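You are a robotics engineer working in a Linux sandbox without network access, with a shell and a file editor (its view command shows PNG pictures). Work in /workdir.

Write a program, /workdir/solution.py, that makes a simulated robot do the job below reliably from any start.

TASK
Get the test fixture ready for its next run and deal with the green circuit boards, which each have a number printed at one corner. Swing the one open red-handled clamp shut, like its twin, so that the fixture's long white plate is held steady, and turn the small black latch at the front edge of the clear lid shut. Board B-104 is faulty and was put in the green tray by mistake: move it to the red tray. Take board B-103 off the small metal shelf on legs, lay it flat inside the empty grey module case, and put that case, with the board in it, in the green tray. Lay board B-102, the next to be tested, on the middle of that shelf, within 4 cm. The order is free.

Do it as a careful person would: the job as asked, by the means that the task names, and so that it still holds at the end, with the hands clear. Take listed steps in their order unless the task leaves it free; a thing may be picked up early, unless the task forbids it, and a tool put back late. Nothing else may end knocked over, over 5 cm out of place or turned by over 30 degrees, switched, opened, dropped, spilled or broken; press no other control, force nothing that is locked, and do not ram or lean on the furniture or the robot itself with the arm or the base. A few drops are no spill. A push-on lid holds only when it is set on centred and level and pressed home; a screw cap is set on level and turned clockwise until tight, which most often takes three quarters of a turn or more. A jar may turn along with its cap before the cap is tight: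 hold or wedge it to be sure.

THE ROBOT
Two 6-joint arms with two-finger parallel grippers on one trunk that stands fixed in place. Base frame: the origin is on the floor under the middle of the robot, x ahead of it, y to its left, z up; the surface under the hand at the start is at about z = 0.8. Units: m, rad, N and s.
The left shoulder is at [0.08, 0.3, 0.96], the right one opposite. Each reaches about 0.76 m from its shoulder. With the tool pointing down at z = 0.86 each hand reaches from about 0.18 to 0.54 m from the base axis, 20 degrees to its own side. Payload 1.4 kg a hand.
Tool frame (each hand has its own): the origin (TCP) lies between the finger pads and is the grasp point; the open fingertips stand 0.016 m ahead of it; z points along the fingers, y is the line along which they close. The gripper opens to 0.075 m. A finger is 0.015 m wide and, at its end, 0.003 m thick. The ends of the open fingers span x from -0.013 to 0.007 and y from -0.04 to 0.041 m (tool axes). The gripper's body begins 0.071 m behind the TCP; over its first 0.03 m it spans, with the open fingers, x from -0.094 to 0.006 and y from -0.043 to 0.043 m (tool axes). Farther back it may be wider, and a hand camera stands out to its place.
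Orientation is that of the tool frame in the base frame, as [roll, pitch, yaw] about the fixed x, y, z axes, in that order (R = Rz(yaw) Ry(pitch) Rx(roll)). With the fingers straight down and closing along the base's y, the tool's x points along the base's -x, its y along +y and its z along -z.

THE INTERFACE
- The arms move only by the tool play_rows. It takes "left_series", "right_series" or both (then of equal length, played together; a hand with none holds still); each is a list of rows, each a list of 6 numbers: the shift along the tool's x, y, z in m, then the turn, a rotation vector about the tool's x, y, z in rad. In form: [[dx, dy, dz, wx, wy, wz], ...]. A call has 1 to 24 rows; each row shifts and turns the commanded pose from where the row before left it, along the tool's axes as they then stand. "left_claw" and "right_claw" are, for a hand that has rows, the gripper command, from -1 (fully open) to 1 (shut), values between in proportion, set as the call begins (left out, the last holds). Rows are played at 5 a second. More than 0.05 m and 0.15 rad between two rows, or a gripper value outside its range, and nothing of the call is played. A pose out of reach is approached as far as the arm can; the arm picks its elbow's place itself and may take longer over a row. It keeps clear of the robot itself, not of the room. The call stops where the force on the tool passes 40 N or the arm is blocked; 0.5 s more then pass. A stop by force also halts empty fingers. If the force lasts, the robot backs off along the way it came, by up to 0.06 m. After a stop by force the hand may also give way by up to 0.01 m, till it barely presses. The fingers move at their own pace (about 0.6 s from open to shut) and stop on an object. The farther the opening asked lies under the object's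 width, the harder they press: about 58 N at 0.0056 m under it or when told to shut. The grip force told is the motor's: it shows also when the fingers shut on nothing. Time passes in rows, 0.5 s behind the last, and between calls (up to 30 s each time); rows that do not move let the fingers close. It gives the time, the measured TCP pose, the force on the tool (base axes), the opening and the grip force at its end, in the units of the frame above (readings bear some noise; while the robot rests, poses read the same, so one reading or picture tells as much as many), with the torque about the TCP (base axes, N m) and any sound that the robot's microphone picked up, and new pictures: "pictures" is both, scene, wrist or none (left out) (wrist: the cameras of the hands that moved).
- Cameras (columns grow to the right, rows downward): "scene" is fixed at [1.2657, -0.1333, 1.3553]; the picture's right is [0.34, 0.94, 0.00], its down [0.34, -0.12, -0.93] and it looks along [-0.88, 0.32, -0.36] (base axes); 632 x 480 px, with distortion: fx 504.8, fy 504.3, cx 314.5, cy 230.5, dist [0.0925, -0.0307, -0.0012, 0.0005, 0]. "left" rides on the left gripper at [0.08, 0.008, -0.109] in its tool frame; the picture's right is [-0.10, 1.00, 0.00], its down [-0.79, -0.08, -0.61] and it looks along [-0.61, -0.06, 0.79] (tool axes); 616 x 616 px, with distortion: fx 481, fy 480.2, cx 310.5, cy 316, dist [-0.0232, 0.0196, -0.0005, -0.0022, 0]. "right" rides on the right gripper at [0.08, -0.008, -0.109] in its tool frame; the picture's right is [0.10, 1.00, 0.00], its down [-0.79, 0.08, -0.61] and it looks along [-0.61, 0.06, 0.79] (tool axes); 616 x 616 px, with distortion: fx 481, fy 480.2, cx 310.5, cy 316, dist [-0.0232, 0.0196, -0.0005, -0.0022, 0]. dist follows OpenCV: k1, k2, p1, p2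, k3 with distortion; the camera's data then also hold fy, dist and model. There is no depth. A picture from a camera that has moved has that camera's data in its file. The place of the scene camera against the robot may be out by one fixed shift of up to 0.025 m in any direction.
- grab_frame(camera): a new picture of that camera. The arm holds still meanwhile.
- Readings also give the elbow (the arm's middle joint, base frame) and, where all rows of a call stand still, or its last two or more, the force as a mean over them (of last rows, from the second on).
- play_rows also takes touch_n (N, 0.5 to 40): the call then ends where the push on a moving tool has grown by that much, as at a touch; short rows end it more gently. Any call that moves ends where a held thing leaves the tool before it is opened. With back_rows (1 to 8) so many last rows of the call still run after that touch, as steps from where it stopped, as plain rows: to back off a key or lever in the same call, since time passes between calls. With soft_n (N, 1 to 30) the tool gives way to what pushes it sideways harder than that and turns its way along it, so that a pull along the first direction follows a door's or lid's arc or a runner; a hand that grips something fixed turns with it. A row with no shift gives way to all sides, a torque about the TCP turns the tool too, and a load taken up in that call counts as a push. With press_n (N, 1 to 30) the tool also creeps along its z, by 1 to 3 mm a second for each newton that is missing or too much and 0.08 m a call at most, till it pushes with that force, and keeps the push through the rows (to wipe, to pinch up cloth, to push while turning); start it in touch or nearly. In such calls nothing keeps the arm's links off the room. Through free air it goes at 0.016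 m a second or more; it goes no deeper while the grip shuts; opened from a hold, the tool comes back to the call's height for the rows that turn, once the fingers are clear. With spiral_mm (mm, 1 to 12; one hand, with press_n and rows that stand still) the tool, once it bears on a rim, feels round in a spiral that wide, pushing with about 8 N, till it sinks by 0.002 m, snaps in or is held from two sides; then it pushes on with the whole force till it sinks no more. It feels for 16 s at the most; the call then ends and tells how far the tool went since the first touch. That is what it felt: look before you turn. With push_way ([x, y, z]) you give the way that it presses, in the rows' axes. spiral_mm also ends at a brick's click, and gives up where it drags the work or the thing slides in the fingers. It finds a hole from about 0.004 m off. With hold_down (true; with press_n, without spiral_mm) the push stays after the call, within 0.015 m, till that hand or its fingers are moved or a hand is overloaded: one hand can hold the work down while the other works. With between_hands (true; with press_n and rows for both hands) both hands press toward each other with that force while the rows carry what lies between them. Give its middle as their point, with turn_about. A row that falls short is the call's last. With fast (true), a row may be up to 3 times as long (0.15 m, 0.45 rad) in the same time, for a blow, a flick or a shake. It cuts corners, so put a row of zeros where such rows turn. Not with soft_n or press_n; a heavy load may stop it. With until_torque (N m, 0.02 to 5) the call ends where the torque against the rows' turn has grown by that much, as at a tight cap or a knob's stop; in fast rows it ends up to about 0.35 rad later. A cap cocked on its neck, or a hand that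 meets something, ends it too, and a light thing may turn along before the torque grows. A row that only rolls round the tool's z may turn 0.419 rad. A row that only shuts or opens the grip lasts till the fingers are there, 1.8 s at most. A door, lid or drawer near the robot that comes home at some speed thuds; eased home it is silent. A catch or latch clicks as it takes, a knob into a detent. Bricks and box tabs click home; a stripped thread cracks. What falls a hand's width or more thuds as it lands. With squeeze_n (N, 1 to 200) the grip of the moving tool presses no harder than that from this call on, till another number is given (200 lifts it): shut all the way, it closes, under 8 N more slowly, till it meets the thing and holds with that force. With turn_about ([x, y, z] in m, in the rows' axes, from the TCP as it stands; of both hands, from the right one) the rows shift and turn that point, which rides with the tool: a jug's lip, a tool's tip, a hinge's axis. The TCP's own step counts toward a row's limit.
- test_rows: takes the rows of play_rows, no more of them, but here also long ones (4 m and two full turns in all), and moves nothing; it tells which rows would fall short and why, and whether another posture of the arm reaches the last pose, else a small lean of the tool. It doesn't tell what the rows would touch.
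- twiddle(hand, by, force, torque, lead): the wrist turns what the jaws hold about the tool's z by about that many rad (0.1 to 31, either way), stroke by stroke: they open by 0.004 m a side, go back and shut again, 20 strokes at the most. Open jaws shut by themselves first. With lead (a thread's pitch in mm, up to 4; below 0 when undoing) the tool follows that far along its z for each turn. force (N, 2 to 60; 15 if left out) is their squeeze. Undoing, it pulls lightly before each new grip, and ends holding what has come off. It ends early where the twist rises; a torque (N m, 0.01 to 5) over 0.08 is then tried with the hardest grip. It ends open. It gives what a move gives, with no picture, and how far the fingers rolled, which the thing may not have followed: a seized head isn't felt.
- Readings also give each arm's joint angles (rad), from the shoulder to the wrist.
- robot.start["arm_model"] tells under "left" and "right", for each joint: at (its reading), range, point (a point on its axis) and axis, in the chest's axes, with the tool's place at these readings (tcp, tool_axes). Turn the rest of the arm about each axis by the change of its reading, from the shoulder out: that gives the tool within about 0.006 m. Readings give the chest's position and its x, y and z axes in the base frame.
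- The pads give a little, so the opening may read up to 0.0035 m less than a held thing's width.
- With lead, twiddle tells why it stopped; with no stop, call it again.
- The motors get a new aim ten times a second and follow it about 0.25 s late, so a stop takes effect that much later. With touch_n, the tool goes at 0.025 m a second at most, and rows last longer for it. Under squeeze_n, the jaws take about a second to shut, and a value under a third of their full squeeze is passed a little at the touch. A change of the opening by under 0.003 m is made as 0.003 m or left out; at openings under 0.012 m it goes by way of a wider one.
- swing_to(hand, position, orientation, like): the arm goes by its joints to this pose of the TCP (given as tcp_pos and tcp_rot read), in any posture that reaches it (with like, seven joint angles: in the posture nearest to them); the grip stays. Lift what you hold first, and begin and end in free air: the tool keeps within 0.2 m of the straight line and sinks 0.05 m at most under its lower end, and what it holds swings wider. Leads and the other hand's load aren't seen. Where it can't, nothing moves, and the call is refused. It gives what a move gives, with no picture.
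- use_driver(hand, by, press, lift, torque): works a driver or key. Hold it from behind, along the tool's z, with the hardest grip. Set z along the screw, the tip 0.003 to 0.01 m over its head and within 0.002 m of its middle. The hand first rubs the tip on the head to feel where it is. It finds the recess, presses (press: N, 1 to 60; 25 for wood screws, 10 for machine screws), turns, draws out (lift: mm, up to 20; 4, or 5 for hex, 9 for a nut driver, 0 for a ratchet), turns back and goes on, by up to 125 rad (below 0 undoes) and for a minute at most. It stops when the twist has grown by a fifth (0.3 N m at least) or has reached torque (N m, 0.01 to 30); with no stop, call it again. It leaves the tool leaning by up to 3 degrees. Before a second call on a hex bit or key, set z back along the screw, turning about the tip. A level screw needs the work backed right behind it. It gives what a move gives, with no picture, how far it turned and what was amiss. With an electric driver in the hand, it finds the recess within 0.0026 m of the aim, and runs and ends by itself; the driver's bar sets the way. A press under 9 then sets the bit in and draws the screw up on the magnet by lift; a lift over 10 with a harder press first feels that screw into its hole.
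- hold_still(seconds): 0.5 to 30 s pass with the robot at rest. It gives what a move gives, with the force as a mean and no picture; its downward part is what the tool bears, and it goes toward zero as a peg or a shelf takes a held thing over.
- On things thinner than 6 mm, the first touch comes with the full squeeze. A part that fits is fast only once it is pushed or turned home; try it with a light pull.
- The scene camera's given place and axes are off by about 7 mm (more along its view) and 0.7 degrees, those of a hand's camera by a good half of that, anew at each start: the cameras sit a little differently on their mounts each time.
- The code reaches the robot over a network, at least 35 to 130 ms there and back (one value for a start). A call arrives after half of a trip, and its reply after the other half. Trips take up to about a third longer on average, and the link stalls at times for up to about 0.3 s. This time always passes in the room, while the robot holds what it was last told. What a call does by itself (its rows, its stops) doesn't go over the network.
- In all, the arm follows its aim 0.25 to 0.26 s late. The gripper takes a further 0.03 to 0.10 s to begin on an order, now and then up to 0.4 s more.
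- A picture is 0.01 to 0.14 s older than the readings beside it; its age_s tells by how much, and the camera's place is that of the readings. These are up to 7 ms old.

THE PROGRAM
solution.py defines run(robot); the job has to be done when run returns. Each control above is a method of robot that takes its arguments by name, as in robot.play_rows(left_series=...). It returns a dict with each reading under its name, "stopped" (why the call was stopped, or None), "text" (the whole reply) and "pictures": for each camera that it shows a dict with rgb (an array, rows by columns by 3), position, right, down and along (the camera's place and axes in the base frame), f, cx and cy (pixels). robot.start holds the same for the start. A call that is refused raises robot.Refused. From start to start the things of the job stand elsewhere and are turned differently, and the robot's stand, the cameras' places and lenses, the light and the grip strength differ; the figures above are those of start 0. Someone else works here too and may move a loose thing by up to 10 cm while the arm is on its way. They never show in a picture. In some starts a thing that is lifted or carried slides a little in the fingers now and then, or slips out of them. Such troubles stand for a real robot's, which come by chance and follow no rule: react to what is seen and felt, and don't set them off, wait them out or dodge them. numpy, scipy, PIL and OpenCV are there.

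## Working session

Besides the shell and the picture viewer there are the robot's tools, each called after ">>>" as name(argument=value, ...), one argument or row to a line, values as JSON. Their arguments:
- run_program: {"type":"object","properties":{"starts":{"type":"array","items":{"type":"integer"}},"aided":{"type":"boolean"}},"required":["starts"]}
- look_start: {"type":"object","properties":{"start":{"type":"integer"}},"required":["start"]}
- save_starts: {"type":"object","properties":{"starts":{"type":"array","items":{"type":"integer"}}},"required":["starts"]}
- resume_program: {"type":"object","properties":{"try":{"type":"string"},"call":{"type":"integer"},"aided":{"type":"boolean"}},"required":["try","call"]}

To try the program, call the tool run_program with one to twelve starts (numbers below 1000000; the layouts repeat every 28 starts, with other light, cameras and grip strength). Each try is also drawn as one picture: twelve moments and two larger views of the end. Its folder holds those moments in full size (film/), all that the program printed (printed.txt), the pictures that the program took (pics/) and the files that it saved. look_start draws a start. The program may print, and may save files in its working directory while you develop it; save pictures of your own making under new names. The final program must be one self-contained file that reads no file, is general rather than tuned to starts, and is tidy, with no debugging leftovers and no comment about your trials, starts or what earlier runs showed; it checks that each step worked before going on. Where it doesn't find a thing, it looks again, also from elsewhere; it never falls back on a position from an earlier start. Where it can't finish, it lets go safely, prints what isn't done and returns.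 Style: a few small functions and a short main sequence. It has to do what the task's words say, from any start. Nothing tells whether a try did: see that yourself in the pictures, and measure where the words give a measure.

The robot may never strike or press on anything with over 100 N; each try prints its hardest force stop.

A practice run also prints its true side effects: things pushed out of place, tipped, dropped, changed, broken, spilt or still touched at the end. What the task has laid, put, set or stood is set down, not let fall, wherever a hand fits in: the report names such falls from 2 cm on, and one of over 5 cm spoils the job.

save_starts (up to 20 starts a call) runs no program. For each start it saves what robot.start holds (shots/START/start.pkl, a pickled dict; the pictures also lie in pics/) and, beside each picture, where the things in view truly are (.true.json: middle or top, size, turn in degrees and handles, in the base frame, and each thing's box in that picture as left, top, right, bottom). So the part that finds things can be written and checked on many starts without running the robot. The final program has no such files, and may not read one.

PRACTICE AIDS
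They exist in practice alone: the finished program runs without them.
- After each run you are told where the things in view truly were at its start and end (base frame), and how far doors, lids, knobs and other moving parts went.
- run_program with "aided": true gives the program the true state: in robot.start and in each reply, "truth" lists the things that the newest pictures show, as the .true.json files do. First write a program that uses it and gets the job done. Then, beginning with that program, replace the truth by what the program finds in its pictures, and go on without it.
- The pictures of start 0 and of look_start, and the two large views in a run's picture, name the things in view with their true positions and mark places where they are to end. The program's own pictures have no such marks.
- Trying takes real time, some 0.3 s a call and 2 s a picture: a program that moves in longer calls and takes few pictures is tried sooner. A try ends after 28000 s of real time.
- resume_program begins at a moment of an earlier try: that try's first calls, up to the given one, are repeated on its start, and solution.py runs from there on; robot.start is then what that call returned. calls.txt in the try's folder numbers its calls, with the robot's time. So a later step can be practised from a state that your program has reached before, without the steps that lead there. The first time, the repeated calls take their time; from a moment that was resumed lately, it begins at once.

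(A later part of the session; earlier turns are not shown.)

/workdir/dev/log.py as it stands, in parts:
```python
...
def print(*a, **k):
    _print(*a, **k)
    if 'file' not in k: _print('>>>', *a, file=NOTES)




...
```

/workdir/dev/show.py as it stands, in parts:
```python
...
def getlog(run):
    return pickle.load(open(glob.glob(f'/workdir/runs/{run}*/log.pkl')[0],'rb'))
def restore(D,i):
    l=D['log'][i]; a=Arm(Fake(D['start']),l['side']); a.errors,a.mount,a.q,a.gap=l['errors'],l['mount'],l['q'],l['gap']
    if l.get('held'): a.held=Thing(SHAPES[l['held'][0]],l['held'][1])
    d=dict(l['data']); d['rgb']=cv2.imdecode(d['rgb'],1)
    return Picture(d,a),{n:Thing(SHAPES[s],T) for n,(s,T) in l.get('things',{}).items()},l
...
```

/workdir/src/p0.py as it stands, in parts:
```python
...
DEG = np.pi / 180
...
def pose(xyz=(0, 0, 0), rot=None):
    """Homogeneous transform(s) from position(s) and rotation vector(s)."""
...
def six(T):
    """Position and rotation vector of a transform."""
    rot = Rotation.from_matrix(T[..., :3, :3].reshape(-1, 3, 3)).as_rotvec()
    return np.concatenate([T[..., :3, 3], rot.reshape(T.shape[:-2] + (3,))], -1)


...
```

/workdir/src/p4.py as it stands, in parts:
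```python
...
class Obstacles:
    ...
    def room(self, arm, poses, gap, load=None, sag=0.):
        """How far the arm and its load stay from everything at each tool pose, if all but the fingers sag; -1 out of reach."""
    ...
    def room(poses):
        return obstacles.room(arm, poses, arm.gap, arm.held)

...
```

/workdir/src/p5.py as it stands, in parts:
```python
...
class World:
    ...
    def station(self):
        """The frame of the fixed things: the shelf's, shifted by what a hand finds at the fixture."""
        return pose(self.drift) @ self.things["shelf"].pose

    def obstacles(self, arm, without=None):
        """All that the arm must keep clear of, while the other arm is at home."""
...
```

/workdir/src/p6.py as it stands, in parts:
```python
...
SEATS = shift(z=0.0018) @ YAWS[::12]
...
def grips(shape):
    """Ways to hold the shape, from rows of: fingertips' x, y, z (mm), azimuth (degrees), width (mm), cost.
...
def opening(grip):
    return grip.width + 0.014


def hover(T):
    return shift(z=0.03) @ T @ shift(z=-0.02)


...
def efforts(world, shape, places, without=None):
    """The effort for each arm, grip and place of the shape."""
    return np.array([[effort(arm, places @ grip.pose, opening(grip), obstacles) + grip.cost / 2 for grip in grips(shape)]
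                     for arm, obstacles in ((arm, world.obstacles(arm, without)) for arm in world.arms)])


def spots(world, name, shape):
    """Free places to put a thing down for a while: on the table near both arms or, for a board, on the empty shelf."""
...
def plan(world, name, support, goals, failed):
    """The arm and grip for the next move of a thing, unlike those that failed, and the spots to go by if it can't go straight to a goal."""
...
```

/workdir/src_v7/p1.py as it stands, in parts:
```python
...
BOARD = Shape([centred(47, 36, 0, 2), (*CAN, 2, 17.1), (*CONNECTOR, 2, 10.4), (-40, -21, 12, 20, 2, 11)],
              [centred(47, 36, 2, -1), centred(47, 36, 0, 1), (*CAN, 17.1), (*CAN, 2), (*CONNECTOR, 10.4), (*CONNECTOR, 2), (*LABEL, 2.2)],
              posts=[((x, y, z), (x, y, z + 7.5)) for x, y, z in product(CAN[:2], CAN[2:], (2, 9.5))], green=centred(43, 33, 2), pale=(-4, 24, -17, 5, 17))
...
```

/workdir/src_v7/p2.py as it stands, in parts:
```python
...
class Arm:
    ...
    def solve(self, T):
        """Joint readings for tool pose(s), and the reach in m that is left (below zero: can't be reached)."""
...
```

>>> run_program(
  starts=[234,236,237,238,241,242],
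  aided=true,
)

```text
start 234: the program ran to its end; ended at 569 s after 272 calls; force stops 0; side effects: none; picture: runs/038_start234/film.png
truly, at the start (base frame, m): console-side clamp lever middle [0.83, 0.241, 0.932], turned to 58.0 degrees (shut 0.0, open 58.0); lid latch middle [0.727, -0.216, 0.936], turned to 90.0 degrees (shut 0.0, open 90.0); circuit board middle [0.45, -0.18, 0.813], turned 90.0 degrees; red tray top [0.418, 0.276, 0.803], turned -4.0 degrees; circuit board middle [0.663, 0.049, 0.97], turned 69.0 degrees; grey module case middle [0.481, 0.046, 0.807], turned 163.0 degrees; green tray top [0.45, -0.18, 0.803], turned 90.0 degrees; circuit board middle [0.295, 0.032, 0.809], turned 26.0 degrees; pick-off shelf top [0.64, 0.076, 0.961], turned 90.0 degrees; reject tray middle [0.418, 0.276, 0.811], turned -4.0 degrees; pass tray middle [0.45, -0.18, 0.811], turned 90.0 degrees; programming plug middle [0.55, 0.345, 0.847], turned 90.0 degrees; flash button middle [0.552, 0.398, 0.835], slid to -0.0 (shut 0.0, open 0.004); electronics module middle [0.612, 0.235, 0.81], turned 93.0 degrees; module cover middle [0.62, 0.235, 0.818], turned 93.0 degrees; emergency stop button middle [0.56, 0.485, 0.886], slid to 0.0 (shut 0.0, open 0.008)
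truly, at the end (base frame, m): console-side clamp lever middle [0.83, 0.193, 0.955], turned to -0.0 degrees (shut 0.0, open 58.0); lid latch middle [0.727, -0.215, 0.936], turned to -0.0 degrees (shut 0.0, open 90.0); circuit board middle [0.419, 0.276, 0.813], turned 116.0 degrees; red tray top [0.418, 0.276, 0.803], turned -4.0 degrees; circuit board middle [0.663, 0.049, 0.97], turned 69.0 degrees; grey module case middle [0.481, 0.046, 0.807], turned 163.0 degrees; green tray top [0.45, -0.18, 0.803], turned 90.0 degrees; circuit board middle [0.295, 0.032, 0.809], turned 26.0 degrees; pick-off shelf top [0.64, 0.076, 0.961], turned 90.0 degrees; reject tray middle [0.418, 0.276, 0.811], turned -4.0 degrees; module cover middle [0.37, 0.65, 0.818], turned 90.0 degrees; electronics module middle [0.362, 0.65, 0.81], turned 90.0 degrees; emergency stop button middle [0.56, 0.485, 0.886], slid to 0.0 (shut 0.0, open 0.008); programming plug middle [0.55, 0.345, 0.847], turned 90.0 degrees; flash button middle [0.552, 0.398, 0.835], slid to -0.0 (shut 0.0, open 0.004); pass tray middle [0.45, -0.18, 0.811], turned 90.0 degrees
truly, parts that move: console-side clamp lever turns from 0 (shut) to 58 (open) degrees: 58 at the start, -0 to 58 on the way, -0 at the end; lid latch turns from 0 (shut) to 90 (open) degrees: 90 at the start, -0 to 90 on the way, -0 at the end; flash button slides from 0 (shut) to 4 (open) mm: -0 at the start, -0 to -0 on the way, -0 at the end; emergency stop button slides from 0 (shut) to 8 (open) mm: 0 at the start, 0 to 0 on the way, 0 at the end; reset button slides from 0 (shut) to 4 (open) mm: -0 at the start, -0 to -0 on the way, -0 at the end; start button slides from 0 (shut) to 4 (open) mm: -0 at the start, -0 to -0 on the way, -0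 at the end; console-side clamp arm turns from 0 (shut) to 90 (open) degrees: 88 at the start, 0 to 88 on the way, 0 at the end; sprung pressure fingers slides from 0 (shut) to 3 (open) mm: 1.4 at the start, 1.4 to 1.4 on the way, 1.4 at the end
B-103: no grip leads to its goal
B-103: no grip leads to its goal
B-103: no grip leads to its goal
B-103: no grip leads to its goal
B-103: no grip leads to its goal
B-103: no grip leads to its goal
B-103: no grip leads to its goal
B-103: no grip leads to its goal
B-103: no grip leads to its goal
B-103: no grip leads to its goal
B-103: no grip leads to its goal
B-103: no grip leads to its goal
B-103: no grip leads to its goal
B-103: no grip leads to its goal
B-103: no grip leads to its goal
B-103: no grip leads to its goal
B-103: no grip leads to its goal
B-103: no grip leads to its goal
B-103: no grip leads to its goal
B-103: no grip leads to its goal
B-103: no grip leads to its goal
B-103: no grip leads to its goal
B-103: no grip leads to its goal
B-103: no grip leads to its goal
B-103: no grip leads to its goal
B-103: no grip leads to its goal
B-103: no grip leads to its goal
B-103: no grip leads to its goal
Not done: B-103 in the case, the case in the green tray, B-102 on the shelf.

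start 236: the program ran to its end; ended at 436 s after 236 calls; force stops 0; side effects: none; picture: runs/038_start236/film.png
truly, at the start (base frame, m): console-side clamp lever middle [0.78, 0.191, 0.932], turned to 58.0 degrees (shut 0.0, open 58.0); lid latch middle [0.677, -0.266, 0.936], turned to 90.0 degrees (shut 0.0, open 90.0); circuit board middle [0.4, -0.23, 0.813], turned 90.0 degrees; red tray top [0.349, 0.22, 0.803], turned -164.0 degrees; circuit board middle [0.576, 0.042, 0.97], turned -98.0 degrees; grey module case middle [0.406, 0.038, 0.807], turned 104.0 degrees; green tray top [0.4, -0.23, 0.803], turned 90.0 degrees; circuit board middle [0.259, -0.044, 0.809], turned -128.0 degrees; pick-off shelf top [0.59, 0.026, 0.961], turned 90.0 degrees; pass tray middle [0.4, -0.23, 0.811], turned 90.0 degrees; programming plug middle [0.5, 0.295, 0.847], turned 90.0 degrees; reject tray middle [0.349, 0.22, 0.811], turned -164.0 degrees; flash button middle [0.502, 0.348, 0.835], slid to -0.0 (shut 0.0, open 0.004); emergency stop button middle [0.51, 0.435, 0.886], slid to 0.0 (shut 0.0, open 0.008); electronics module middle [0.562, 0.185, 0.81], turned 93.0 degrees; module cover middle [0.57, 0.185, 0.818], turned 93.0 degrees
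truly, at the end (base frame, m): console-side clamp lever middle [0.78, 0.143, 0.955], turned to -0.0 degrees (shut 0.0, open 58.0); lid latch middle [0.677, -0.265, 0.936], turned to -0.0 degrees (shut 0.0, open 90.0); circuit board middle [0.351, 0.224, 0.813], turned 166.0 degrees; red tray top [0.349, 0.22, 0.803], turned -164.0 degrees; circuit board middle [0.407, -0.236, 0.815], turned 149.0 degrees; grey module case middle [0.4, -0.231, 0.811], turned 59.0 degrees; green tray top [0.4, -0.23, 0.803], turned 90.0 degrees; circuit board middle [0.588, 0.015, 0.97], turned -30.0 degrees; pick-off shelf top [0.59, 0.026, 0.961], turned 90.0 degrees; module cover middle [0.32, 0.6, 0.818], turned 90.0 degrees; electronics module middle [0.312, 0.6, 0.81], turned 90.0 degrees; emergency stop button middle [0.51, 0.435, 0.886], slid to 0.0 (shut 0.0, open 0.008); reject tray middle [0.349, 0.22, 0.811], turned -164.0 degrees; pass tray middle [0.4, -0.23, 0.811], turned 90.0 degrees; flash button middle [0.502, 0.348, 0.835], slid to -0.0 (shut 0.0, open 0.004); reset button middle [0.505, 0.525, 0.867], slid to -0.0 (shut 0.0, open 0.004)
truly, parts that move: console-side clamp lever turns from 0 (shut) to 58 (open) degrees: 58 at the start, -0 to 58 on the way, -0 at the end; lid latch turns from 0 (shut) to 90 (open) degrees: 90 at the start, -0 to 90 on the way, -0 at the end; flash button slides from 0 (shut) to 4 (open) mm: -0 at the start, -0 to -0 on the way, -0 at the end; emergency stop button slides from 0 (shut) to 8 (open) mm: 0 at the start, 0 to 0 on the way, 0 at the end; reset button slides from 0 (shut) to 4 (open) mm: -0 at the start, -0 to -0 on the way, -0 at the end; tester mode dial turns from 0 (shut) to 60 (open) degrees: 0 at the start, 0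 to 0 on the way, 0 at the end; start button slides from 0 (shut) to 4 (open) mm: -0 at the start, -0 to -0 on the way, -0 at the end; console-side clamp arm turns from 0 (shut) to 90 (open) degrees: 88 at the start, 0 to 88 on the way, 0 at the end
All done.

start 237: the program ran to its end; ended at 437 s after 259 calls; force stops 0; side effects: none; picture: runs/038_start237/film.png
truly, at the start (base frame, m): console-side clamp lever middle [0.78, 0.091, 0.932], turned to 58.0 degrees (shut 0.0, open 58.0); lid latch middle [0.677, -0.366, 0.936], turned to 90.0 degrees (shut 0.0, open 90.0); circuit board middle [0.4, -0.33, 0.813], turned 90.0 degrees; red tray top [0.312, 0.082, 0.803], turned -43.0 degrees; circuit board middle [0.608, -0.112, 0.97], turned 154.0 degrees; grey module case middle [0.447, -0.111, 0.807], turned 67.0 degrees; green tray top [0.4, -0.33, 0.803], turned 90.0 degrees; circuit board middle [0.251, -0.134, 0.809], turned -16.0 degrees; pick-off shelf top [0.59, -0.074, 0.961], turned 90.0 degrees; pass tray middle [0.4, -0.33, 0.811], turned 90.0 degrees; emergency stop button middle [0.51, 0.335, 0.886], slid to 0.0 (shut 0.0, open 0.008); flash button middle [0.502, 0.248, 0.835], slid to -0.0 (shut 0.0, open 0.004); programming plug middle [0.5, 0.195, 0.847], turned 90.0 degrees; reset button middle [0.505, 0.425, 0.867], slid to -0.0 (shut 0.0, open 0.004); start button middle [0.505, 0.465, 0.867], slid to -0.0 (shut 0.0, open 0.004); tester mode dial middle [0.575, 0.4, 0.869], turned to 0.0 degrees (shut 0.0, open 60.0)
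truly, at the end (base frame, m): console-side clamp lever middle [0.78, 0.043, 0.955], turned to -0.0 degrees (shut 0.0, open 58.0); lid latch middle [0.677, -0.365, 0.936], turned to -0.0 degrees (shut 0.0, open 90.0); circuit board middle [0.313, 0.083, 0.813], turned 167.0 degrees; red tray top [0.312, 0.082, 0.803], turned -43.0 degrees; circuit board middle [0.414, -0.335, 0.815], turned 150.0 degrees; grey module case middle [0.408, -0.332, 0.811], turned 60.0 degrees; green tray top [0.4, -0.33, 0.803], turned 90.0 degrees; circuit board middle [0.588, -0.087, 0.97], turned -59.0 degrees; pick-off shelf top [0.59, -0.074, 0.961], turned 90.0 degrees; module cover middle [0.32, 0.5, 0.818], turned 90.0 degrees; electronics module middle [0.312, 0.5, 0.81], turned 90.0 degrees; pass tray middle [0.4, -0.33, 0.811], turned 90.0 degrees; reset button middle [0.505, 0.425, 0.867], slid to -0.0 (shut 0.0, open 0.004); emergency stop button middle [0.51, 0.335, 0.886], slid to 0.0 (shut 0.0, open 0.008); start button middle [0.505, 0.465, 0.867], slid to -0.0 (shut 0.0, open 0.004); module cover middle [0.32, 0.65, 0.818], turned 90.0 degrees
truly, parts that move: console-side clamp lever turns from 0 (shut) to 58 (open) degrees: 58 at the start, -0 to 58 on the way, -0 at the end; lid latch turns from 0 (shut) to 90 (open) degrees: 90 at the start, -0 to 90 on the way, -0 at the end; emergency stop button slides from 0 (shut) to 8 (open) mm: 0 at the start, 0 to 0 on the way, 0 at the end; flash button slides from 0 (shut) to 4 (open) mm: -0 at the start, -0 to -0 on the way, -0 at the end; reset button slides from 0 (shut) to 4 (open) mm: -0 at the start, -0 to -0 on the way, -0 at the end; start button slides from 0 (shut) to 4 (open) mm: -0 at the start, -0 to -0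 on the way, -0 at the end; tester mode dial turns from 0 (shut) to 60 (open) degrees: 0 at the start, 0 to 0 on the way, 0 at the end; tester power switch turns from 0 (shut) to 60 (open) degrees: 60 at the start, 60 to 60 on the way, 60 at the end
All done.

start 238: the program ran to its end; ended at 554 s after 319 calls; force stops 0; side effects: none; picture: runs/038_start238/film.png
truly, at the start (base frame, m): console-side clamp lever middle [0.78, 0.291, 0.932], turned to 58.0 degrees (shut 0.0, open 58.0); lid latch middle [0.677, -0.166, 0.936], turned to 90.0 degrees (shut 0.0, open 90.0); circuit board middle [0.4, -0.13, 0.813], turned 90.0 degrees; red tray top [0.364, 0.286, 0.803], turned 64.0 degrees; circuit board middle [0.618, 0.103, 0.97], turned 94.0 degrees; grey module case middle [0.442, 0.111, 0.807], turned 109.0 degrees; green tray top [0.4, -0.13, 0.803], turned 90.0 degrees; circuit board middle [0.239, 0.064, 0.809], turned 115.0 degrees; pick-off shelf top [0.59, 0.126, 0.961], turned 90.0 degrees; reject tray middle [0.364, 0.286, 0.811], turned 64.0 degrees; programming plug middle [0.5, 0.395, 0.847], turned 90.0 degrees; electronics module middle [0.562, 0.285, 0.81], turned 93.0 degrees; module cover middle [0.57, 0.285, 0.818], turned 93.0 degrees; flash button middle [0.502, 0.448, 0.835], slid to -0.0 (shut 0.0, open 0.004); pass tray middle [0.4, -0.13, 0.811], turned 90.0 degrees; grey case cover middle [0.55, -0.385, 0.806], turned 94.0 degrees
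truly, at the end (base frame, m): console-side clamp lever middle [0.78, 0.243, 0.955], turned to -0.0 degrees (shut 0.0, open 58.0); lid latch middle [0.677, -0.165, 0.936], turned to -0.0 degrees (shut 0.0, open 90.0); circuit board middle [0.364, 0.29, 0.813], turned 154.0 degrees; circuit board middle [0.412, -0.141, 0.815], turned -31.0 degrees; grey module case middle [0.404, -0.134, 0.811], turned 59.0 degrees; green tray top [0.4, -0.13, 0.803], turned 90.0 degrees; circuit board middle [0.589, 0.114, 0.97], turned 75.0 degrees; pick-off shelf top [0.59, 0.126, 0.961], turned 90.0 degrees; reject tray middle [0.364, 0.286, 0.811], turned 64.0 degrees; programming plug middle [0.5, 0.395, 0.847], turned 90.0 degrees; flash button middle [0.502, 0.448, 0.835], slid to -0.0 (shut 0.0, open 0.004); emergency stop button middle [0.51, 0.535, 0.886], slid to 0.0 (shut 0.0, open 0.008); module cover middle [0.32, 0.7, 0.818], turned 90.0 degrees; electronics module middle [0.312, 0.7, 0.81], turned 90.0 degrees; reset button middle [0.505, 0.625, 0.867], slid to -0.0 (shut 0.0, open 0.004); grey case cover middle [0.55, -0.385, 0.806], turned 94.0 degrees
truly, parts that move: console-side clamp lever turns from 0 (shut) to 58 (open) degrees: 58 at the start, -0 to 58 on the way, -0 at the end; lid latch turns from 0 (shut) to 90 (open) degrees: 90 at the start, -0 to 90 on the way, -0 at the end; flash button slides from 0 (shut) to 4 (open) mm: -0 at the start, -0 to -0 on the way, -0 at the end; emergency stop button slides from 0 (shut) to 8 (open) mm: 0 at the start, 0 to 0 on the way, 0 at the end; reset button slides from 0 (shut) to 4 (open) mm: -0 at the start, -0 to -0 on the way, -0 at the end; sprung pressure fingers slides from 0 (shut) to 3 (open) mm: 1.4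 at the start, 1.4 to 1.4 on the way, 1.4 at the end; acrylic fixture lid turns from 0 (shut) to 72 (open) degrees: -0 at the start, -0 to -0 on the way, -0 at the end; console-side clamp arm turns from 0 (shut) to 90 (open) degrees: 88 at the start, 0 to 88 on the way, 0 at the end
B-103: stopped in row 6 (left hand): the held thing left the tool; the commanded pose is now the measured one
B-103: it is no longer where it was
case: stopped in row 8 (left hand): the held thing left the tool; the commanded pose is now the measured one
All done.

start 241: the program ran to its end; ended at 512 s after 298 calls; force stops 0; side effects: none; picture: runs/038_start241/film.png
truly, at the start (base frame, m): console-side clamp lever middle [0.78, 0.191, 0.932], turned to 58.0 degrees (shut 0.0, open 58.0); lid latch middle [0.677, -0.266, 0.936], turned to 90.0 degrees (shut 0.0, open 90.0); circuit board middle [0.4, -0.23, 0.813], turned 90.0 degrees; circuit board middle [0.608, 0.003, 0.97], turned 81.0 degrees; grey module case middle [0.424, -0.053, 0.807], turned -89.0 degrees; green tray top [0.4, -0.23, 0.803], turned 90.0 degrees; circuit board middle [0.253, -0.064, 0.809], turned -166.0 degrees; pick-off shelf top [0.59, 0.026, 0.961], turned 90.0 degrees; pass tray middle [0.4, -0.23, 0.811], turned 90.0 degrees; programming plug middle [0.5, 0.295, 0.847], turned 90.0 degrees; flash button middle [0.502, 0.348, 0.835], slid to -0.0 (shut 0.0, open 0.004); emergency stop button middle [0.51, 0.435, 0.886], slid to 0.0 (shut 0.0, open 0.008); electronics module middle [0.562, 0.185, 0.81], turned 93.0 degrees; module cover middle [0.57, 0.185, 0.818], turned 93.0 degrees; reject tray middle [0.284, 0.107, 0.811], turned -17.0 degrees; reset button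 middle [0.505, 0.525, 0.867], slid to -0.0 (shut 0.0, open 0.004)
truly, at the end (base frame, m): console-side clamp lever middle [0.78, 0.143, 0.955], turned to -0.0 degrees (shut 0.0, open 58.0); lid latch middle [0.677, -0.265, 0.936], turned to -0.0 degrees (shut 0.0, open 90.0); circuit board middle [0.282, 0.11, 0.813], turned 177.0 degrees; circuit board middle [0.399, -0.231, 0.815], turned -30.0 degrees; grey module case middle [0.406, -0.233, 0.811], turned -120.0 degrees; green tray top [0.4, -0.23, 0.803], turned 90.0 degrees; circuit board middle [0.588, 0.015, 0.97], turned 135.0 degrees; pick-off shelf top [0.59, 0.026, 0.961], turned 90.0 degrees; module cover middle [0.32, 0.6, 0.818], turned 90.0 degrees; electronics module middle [0.312, 0.6, 0.81], turned 90.0 degrees; emergency stop button middle [0.51, 0.435, 0.886], slid to 0.0 (shut 0.0, open 0.008); pass tray middle [0.4, -0.23, 0.811], turned 90.0 degrees; reset button middle [0.505, 0.525, 0.867], slid to -0.0 (shut 0.0, open 0.004); flash button middle [0.502, 0.348, 0.835], slid to -0.0 (shut 0.0, open 0.004); programming plug middle [0.5, 0.295, 0.847], turned 90.0 degrees; start button middle [0.505, 0.565, 0.867], slid to -0.0 (shut 0.0, open 0.004)
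truly, parts that move: console-side clamp lever turns from 0 (shut) to 58 (open) degrees: 58 at the start, -0 to 58 on the way, -0 at the end; lid latch turns from 0 (shut) to 90 (open) degrees: 90 at the start, -0 to 90 on the way, -0 at the end; flash button slides from 0 (shut) to 4 (open) mm: -0 at the start, -0 to -0 on the way, -0 at the end; emergency stop button slides from 0 (shut) to 8 (open) mm: 0 at the start, 0 to 0 on the way, 0 at the end; reset button slides from 0 (shut) to 4 (open) mm: -0 at the start, -0 to -0 on the way, -0 at the end; start button slides from 0 (shut) to 4 (open) mm: -0 at the start, -0 to -0 on the way, -0 at the end; console-side clamp arm turns from 0 (shut) to 90 (open) degrees: 88 at the start, 0 to 88 on the way, 0 at the end; sprung pressure fingers slides from 0 (shut) to 3 (open) mm: 1.4 at the start, 1.4 to 1.4 on the way, 1.4 at the end
case: the fingers don't get down beside it
All done.

start 242: the program ran to its end; ended at 501 s after 285 calls; force stops 0; side effects: none; picture: runs/038_start242/film.png
truly, at the start (base frame, m): console-side clamp lever middle [0.83, 0.241, 0.932], turned to 58.0 degrees (shut 0.0, open 58.0); lid latch middle [0.727, -0.216, 0.936], turned to 90.0 degrees (shut 0.0, open 90.0); circuit board middle [0.45, -0.18, 0.813], turned 90.0 degrees; red tray top [0.37, 0.294, 0.803], turned 139.0 degrees; circuit board middle [0.634, 0.064, 0.97], turned 51.0 degrees; grey module case middle [0.471, 0.033, 0.807], turned -140.0 degrees; green tray top [0.45, -0.18, 0.803], turned 90.0 degrees; circuit board middle [0.316, 0.025, 0.809], turned 70.0 degrees; pick-off shelf top [0.64, 0.076, 0.961], turned 90.0 degrees; reject tray middle [0.37, 0.294, 0.811], turned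 139.0 degrees; pass tray middle [0.45, -0.18, 0.811], turned 90.0 degrees; programming plug middle [0.55, 0.345, 0.847], turned 90.0 degrees; electronics module middle [0.612, 0.235, 0.81], turned 93.0 degrees; module cover middle [0.62, 0.235, 0.818], turned 93.0 degrees; emergency stop button middle [0.56, 0.485, 0.886], slid to 0.0 (shut 0.0, open 0.008); grey case cover middle [0.6, -0.435, 0.806], turned 94.0 degrees
truly, at the end (base frame, m): console-side clamp lever middle [0.83, 0.193, 0.955], turned to -0.0 degrees (shut 0.0, open 58.0); lid latch middle [0.727, -0.215, 0.936], turned to -0.0 degrees (shut 0.0, open 90.0); circuit board middle [0.374, 0.294, 0.813], turned 124.0 degrees; red tray top [0.37, 0.294, 0.803], turned 139.0 degrees; circuit board middle [0.446, -0.178, 0.815], turned 150.0 degrees; grey module case middle [0.451, -0.182, 0.811], turned -120.0 degrees; green tray top [0.45, -0.18, 0.803], turned 90.0 degrees; circuit board middle [0.641, 0.063, 0.97], turned 75.0 degrees; pick-off shelf top [0.64, 0.076, 0.961], turned 90.0 degrees; reject tray middle [0.37, 0.294, 0.811], turned 139.0 degrees; module cover middle [0.37, 0.65, 0.818], turned 90.0 degrees; electronics module middle [0.362, 0.65, 0.81], turned 90.0 degrees; emergency stop button middle [0.56, 0.485, 0.886], slid to 0.0 (shut 0.0, open 0.008); programming plug middle [0.55, 0.345, 0.847], turned 90.0 degrees; flash button middle [0.552, 0.398, 0.835], slid to -0.0 (shut 0.0, open 0.004); reset button middle [0.555, 0.575, 0.867], slid to -0.0 (shut 0.0, open 0.004)
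truly, parts that move: console-side clamp lever turns from 0 (shut) to 58 (open) degrees: 58 at the start, -0 to 58 on the way, -0 at the end; lid latch turns from 0 (shut) to 90 (open) degrees: 90 at the start, -0 to 90 on the way, -0 at the end; emergency stop button slides from 0 (shut) to 8 (open) mm: 0 at the start, 0 to 0 on the way, 0 at the end; reset button slides from 0 (shut) to 4 (open) mm: -0 at the start, -0 to -0 on the way, -0 at the end; flash button slides from 0 (shut) to 4 (open) mm: -0 at the start, -0 to -0 on the way, -0 at the end; start button slides from 0 (shut) to 4 (open) mm: -0 at the start, -0 to -0 on the way, -0 at the end; sprung pressure fingers slides from 0 (shut) to 3 (open) mm: 1.4 at the start, 1.4 to 1.4 on the way, 1.4 at the end; acrylic fixture lid turns from 0 (shut) to 72 (open) degrees: -0 at the start, -0 to -0 on the way, -0 at the end
All done.
```

```bash
cd /workdir; ls src; cat > dev/t87.py <<'EOF'
from show import *
from p7 import *
np.set_printoptions(precision=1,suppress=True,linewidth=220)
class W(World):
    def __init__(s,D,i):
        s.arms=[]
        for side in('left','right'):
            j=max(k for k in range(i+1) if D['log'][k]['side']==side and 'errors' in D['log'][k]); s.arms.append(restore(D,j)[0].arm)
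        s.things,s.drift=restore(D,i)[1],np.zeros(3)
if __name__=='__main__':
    D=getlog(sys.argv[1]); name=sys.argv[2]
    for i in [i for i,l in enumerate(D['log']) if l.get('wanted')==name][:3]:
        w=W(D,i); T=w.things[name].pose; print(i,D['log'][i]['side'],T[:3,3]*1000,six(T)[5]/DEG,w.station()[:3,3]*1000)
        for arm in w.arms:
            ob=w.obstacles(arm)
            for g in grips(w.things[name].shape):
                P=(T@g.pose)[None]; r=np.array([arm.solve(P)[1][0],arm.solve(hover(P))[1][0]])*1000
                if r.min()>-15: print('  ',arm.side,g.width,round(np.arccos(-g.pose[2,2])/DEG),'reach',r,'room',np.array([ob.room(arm,P,opening(g))[0],ob.room(arm,hover(P),opening(g))[0]])*1000,arm.solve(P)[0][0]/DEG)
EOF
./py dev/t87.py 038_start234 B-103; grep -E "look#|PLAN|ease" runs/038_start234/notes.txt | cut -c1-170 | head -16
```

```text
p0.py
p1.py
p2.py
p3.py
p4.py
p5.py
p6.py
p7.py
p8.py
33 left [667.3  48.9 961.7] 68.96978710577453 [641.9  65.  961.2]
   left 0.0458 50 reach [-3.2 -8.1] room [-1000. -1000.] [-22.5  58.4  29.5  41.7  -2.    3. ]
   left 0.0458 60 reach [37.2 36.5] room [ 1.8 29.8] [-22.5  46.   58.4  15.2  -2.1   3.1]
   left 0.0458 70 reach [73.1 77. ] room [ 1.3 22.9] [-22.6  40.1  76.3  -6.9  -2.2   3.3]
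   right 0.0582 70 reach [-10.1 -10.9] room [-1000. -1000.] [ 21.5  66.1  28.8  23.4 -42.9 -19.3]
35 left [667.2  50.  961.5] 69.10937995320859 [641.7  66.  961.2]
   left 0.0458 50 reach [-3.5 -8.5] room [-1000. -1000.] [-22.4  58.4  29.4  42.   -2.1   3.1]
   left 0.0458 60 reach [36.9 36.1] room [ 1.8 29.8] [-22.5  46.1  58.1  15.6  -2.3   3.2]
   left 0.0458 70 reach [72.8 76.7] room [ 1.4 23.1] [-22.5  40.1  76.1  -6.5  -2.4   3.4]
   right 0.0582 70 reach [-10.7 -11.4] room [-1000. -1000.] [ 21.5  66.2  28.8  23.3 -43.  -19.2]
37 left [666.6  50.  961.2] 69.11828287847327 [641.   66.  961.2]
   left 0.0458 50 reach [-3. -8.] room [   -2.2 -1000. ] [-22.4  58.5  29.3  42.   -2.1   3.1]
   left 0.0458 60 reach [37.4 36.6] room [ 1.8 29.8] [-22.5  46.   58.3  15.5  -2.3   3.2]
   left 0.0458 70 reach [73.3 77.1] room [ 1.3 22.8] [-22.5  40.2  76.2  -6.6  -2.4   3.4]
   right 0.0582 70 reach [-10.1 -10.8] room [-1000. -1000.] [ 21.6  66.2  28.8  23.3 -43.  -19.2]
[51] look#23 l case | case 0.54/0.71[ 1.2 -0.9  1. ]0.1
[51] case ease 0.867
[53] look#24 l red tray | red tray 0.52/0.47[4.1 0.7 0. ]-0.4 | case 0.42/0.31[-0.5 -0.8  0.8]0.4
[56] look#25 r B-104 | green tray 0.70/0.40[ 3.1 -2.3  0. ]0.3 | case 0.50/0.41[ 2.5 -0.1 -0. ]0.8 | B-104 0.70/0.59[ 3.6 -2.   1.4]0.3
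[56] PLAN B-104 left 0.0582 40 False [3.6 1.7 1.7]
[61] look#26 l B-104 | B-104 0.63/0.52[ 3.4 -3.9  1.4]-0.9
[70] look#27 l None | HELD tilt 0.9 [ 5.  -1.4  4. ]-0.6 tilt1
[73] look#28 l red tray | red tray 0.56/0.33[ 1.7 -3.3  0. ]-0.4 | case 0.43/0.52[ 2.6 -2.8  0.4]0.8 | B-102 0.59/0.33[ 1.7 -2.3 -0.1]-0.0 | HELD tilt 0.3 [2.1 0.3 2. ]-0
[75] look#29 l None | HELD tilt 0.6 [ 2.5 -1.7  1.5]-0.5 tilt1
[77] look#30 l None | case 0.44/0.54[ 2.8 -8.6  0.4]1.1 | HELD tilt 0.1 [ 3.5 -1.7  1.6]-0.5
[79] look#31 l None | case 0.46/0.55[ 1.7 -4.8  0.9]0.2 | HELD tilt 0.4 [ 3.2 -0.1  1.5]-0.3
[86] look#32 l B-104 | red tray 0.83/0.33[2.5 0.6 0. ]-0.4 | case 0.55/0.64[ 3.6 -3.4 -0.5]0.2 | B-104 0.68/0.53[2.8 0.3 1.1]0.1
[88] look#33 l B-103 | shelf 0.51/0.75[1.8 0.  0.9]0.2 | B-103 0.65/0.50[ 4.3 -0.1  0.7]-0.0
[90] look#34 l case | case 0.55/0.71[ 1.7 -1.8  0.3]0.4
[92] look#35 l B-103 | shelf 0.58/0.60[1.5 1.8 0.9]0.3 | B-103 0.64/0.49[4.1 1.8 0.5]0.2
[94] look#36 l case | case 0.54/0.71[ 1.9 -0.6  0.4]0.6
```

```bash
cd /workdir; cat > dev/t88.py <<'EOF'
from t87 import *
D=getlog('038_start234'); name='B-103'
for i in (33,35):
    w=W(D,i); th=w.things[name]; goals=w.things['case'].pose@SEATS
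    G=grips(BOARD); lab=[f"{g.width*1000:.0f}/{np.arccos(-g.pose[2,2])/DEG:.0f}{'+' if g.pose[0,2]+g.pose[1,2]>0 else '-'}" for g in G]
    start=efforts(w,BOARD,th.pose[None])[...,0]; end=efforts(w,BOARD,goals,name).min(-1); places=spots(w,name,BOARD); mid=efforts(w,BOARD,places,name)
    print(len(places),(places[:,2,3]>.9).sum())
    for a in (0,1):
        for k in range(len(G)):
            m=mid[a,k]; hi=places[:,2,3]>.9
            if np.isfinite([start[a,k],end[a,k]]).any() or G[k].edge_on: print(a,lab[k],f"start {start[a,k]:.1f} end {end[a,k]:.1f} table {np.isfinite(m[~hi]).sum()} {m[~hi].min():.1f} shelf {np.isfinite(m[hi]).sum()} {m[hi].min():.1f}")
    try: print(plan(w,name,'case',goals,[])[1])
    except Trouble as e: print(e)
    arm=w.arms[0]; ob=w.obstacles(arm,name)
    for k in np.nonzero(np.isfinite(start[0]))[0]:
        P=places[hi]@G[k].pose; print(lab[k],np.round(ob.room(arm,P,opening(G[k]))*1000,1),np.round(arm.solve(P)[1]*1000))
    break
EOF
./py dev/t88.py
```

```text
80 24
0 46/10+ start inf end 2.9 table 6 0.6 shelf 0 inf
0 46/20+ start inf end 0.8 table 7 0.7 shelf 0 inf
0 46/30+ start inf end 0.9 table 5 0.9 shelf 0 inf
0 46/40+ start inf end 1.2 table 5 1.2 shelf 0 inf
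0 46/50+ start inf end 1.6 table 0 inf shelf 6 1.8
0 46/60+ start inf end inf table 0 inf shelf 6 2.1
0 46/70+ start inf end inf table 0 inf shelf 7 2.6
0 46/20- start inf end 1.1 table 7 0.7 shelf 0 inf
0 46/30- start inf end 0.9 table 5 0.9 shelf 0 inf
0 46/40- start inf end 1.2 table 5 1.2 shelf 0 inf
0 46/50- start inf end 1.6 table 0 inf shelf 4 1.9
0 46/60- start 2.4 end inf table 0 inf shelf 7 2.1
0 46/70- start 2.8 end inf table 0 inf shelf 8 2.6
0 58/50+ start inf end inf table 0 inf shelf 4 2.4
0 58/60+ start inf end inf table 0 inf shelf 6 2.6
0 58/70+ start inf end inf table 0 inf shelf 8 3.1
0 58/50- start inf end inf table 0 inf shelf 5 2.3
0 58/60- start inf end inf table 0 inf shelf 6 2.6
0 58/70- start inf end inf table 0 inf shelf 8 3.1
1 46/30+ start inf end 1.6 table 26 0.9 shelf 0 inf
1 46/40+ start inf end 1.5 table 23 1.2 shelf 0 inf
1 46/50+ start inf end 1.7 table 12 1.6 shelf 0 inf
1 46/60+ start inf end inf table 0 inf shelf 4 2.3
1 46/70+ start inf end inf table 0 inf shelf 6 2.7
1 46/20+ start inf end 3.6 table 34 0.8 shelf 0 inf
1 46/10+ start inf end 7.0 table 35 0.7 shelf 0 inf
1 46/40- start inf end 1.8 table 22 1.2 shelf 0 inf
1 46/50- start inf end 1.8 table 12 1.7 shelf 0 inf
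1 46/60- start inf end inf table 0 inf shelf 4 2.4
1 46/70- start inf end inf table 0 inf shelf 6 2.7
1 58/50+ start inf end inf table 16 2.1 shelf 0 inf
1 58/60+ start inf end inf table 0 inf shelf 3 2.9
1 58/70+ start inf end inf table 0 inf shelf 6 3.2
1 58/50- start inf end inf table 15 2.1 shelf 0 inf
1 58/60- start inf end inf table 0 inf shelf 5 2.8
1 58/70- start inf end inf table 0 inf shelf 6 3.1
no grip leads to its goal
46/60- [-1000.      5.9     5.9     5.9 -1000.  -1000.  -1000.  -1000.  -1000.  -1000.  -1000.  -1000.  -1000.      5.8     5.8     5.9     5.9 -1000.  -1000.  -1000.  -1000.  -1000.  -1000.  -1000. ] [ -61.   33.   74.   63.   -4. -124. -215. -268. -292. -287. -251. -179.  -61.   39.   86.   81.   21.  -96. -192. -248. -276. -274. -241. -175.]
46/70- [-1000.      8.1     8.2     8.2     8.3 -1000.  -1000.  -1000.  -1000.  -1000.  -1000.  -1000.  -1000.      8.1     8.1     8.1     8.2 -1000.  -1000.  -1000.  -1000.  -1000.  -1000.  -1000. ] [ -41.   66.  110.   98.   25. -131. -228. -285. -311. -304. -265. -191.  -47.   72.  123.  107.   51. -100. -205. -264. -294. -291. -256. -188.]
```

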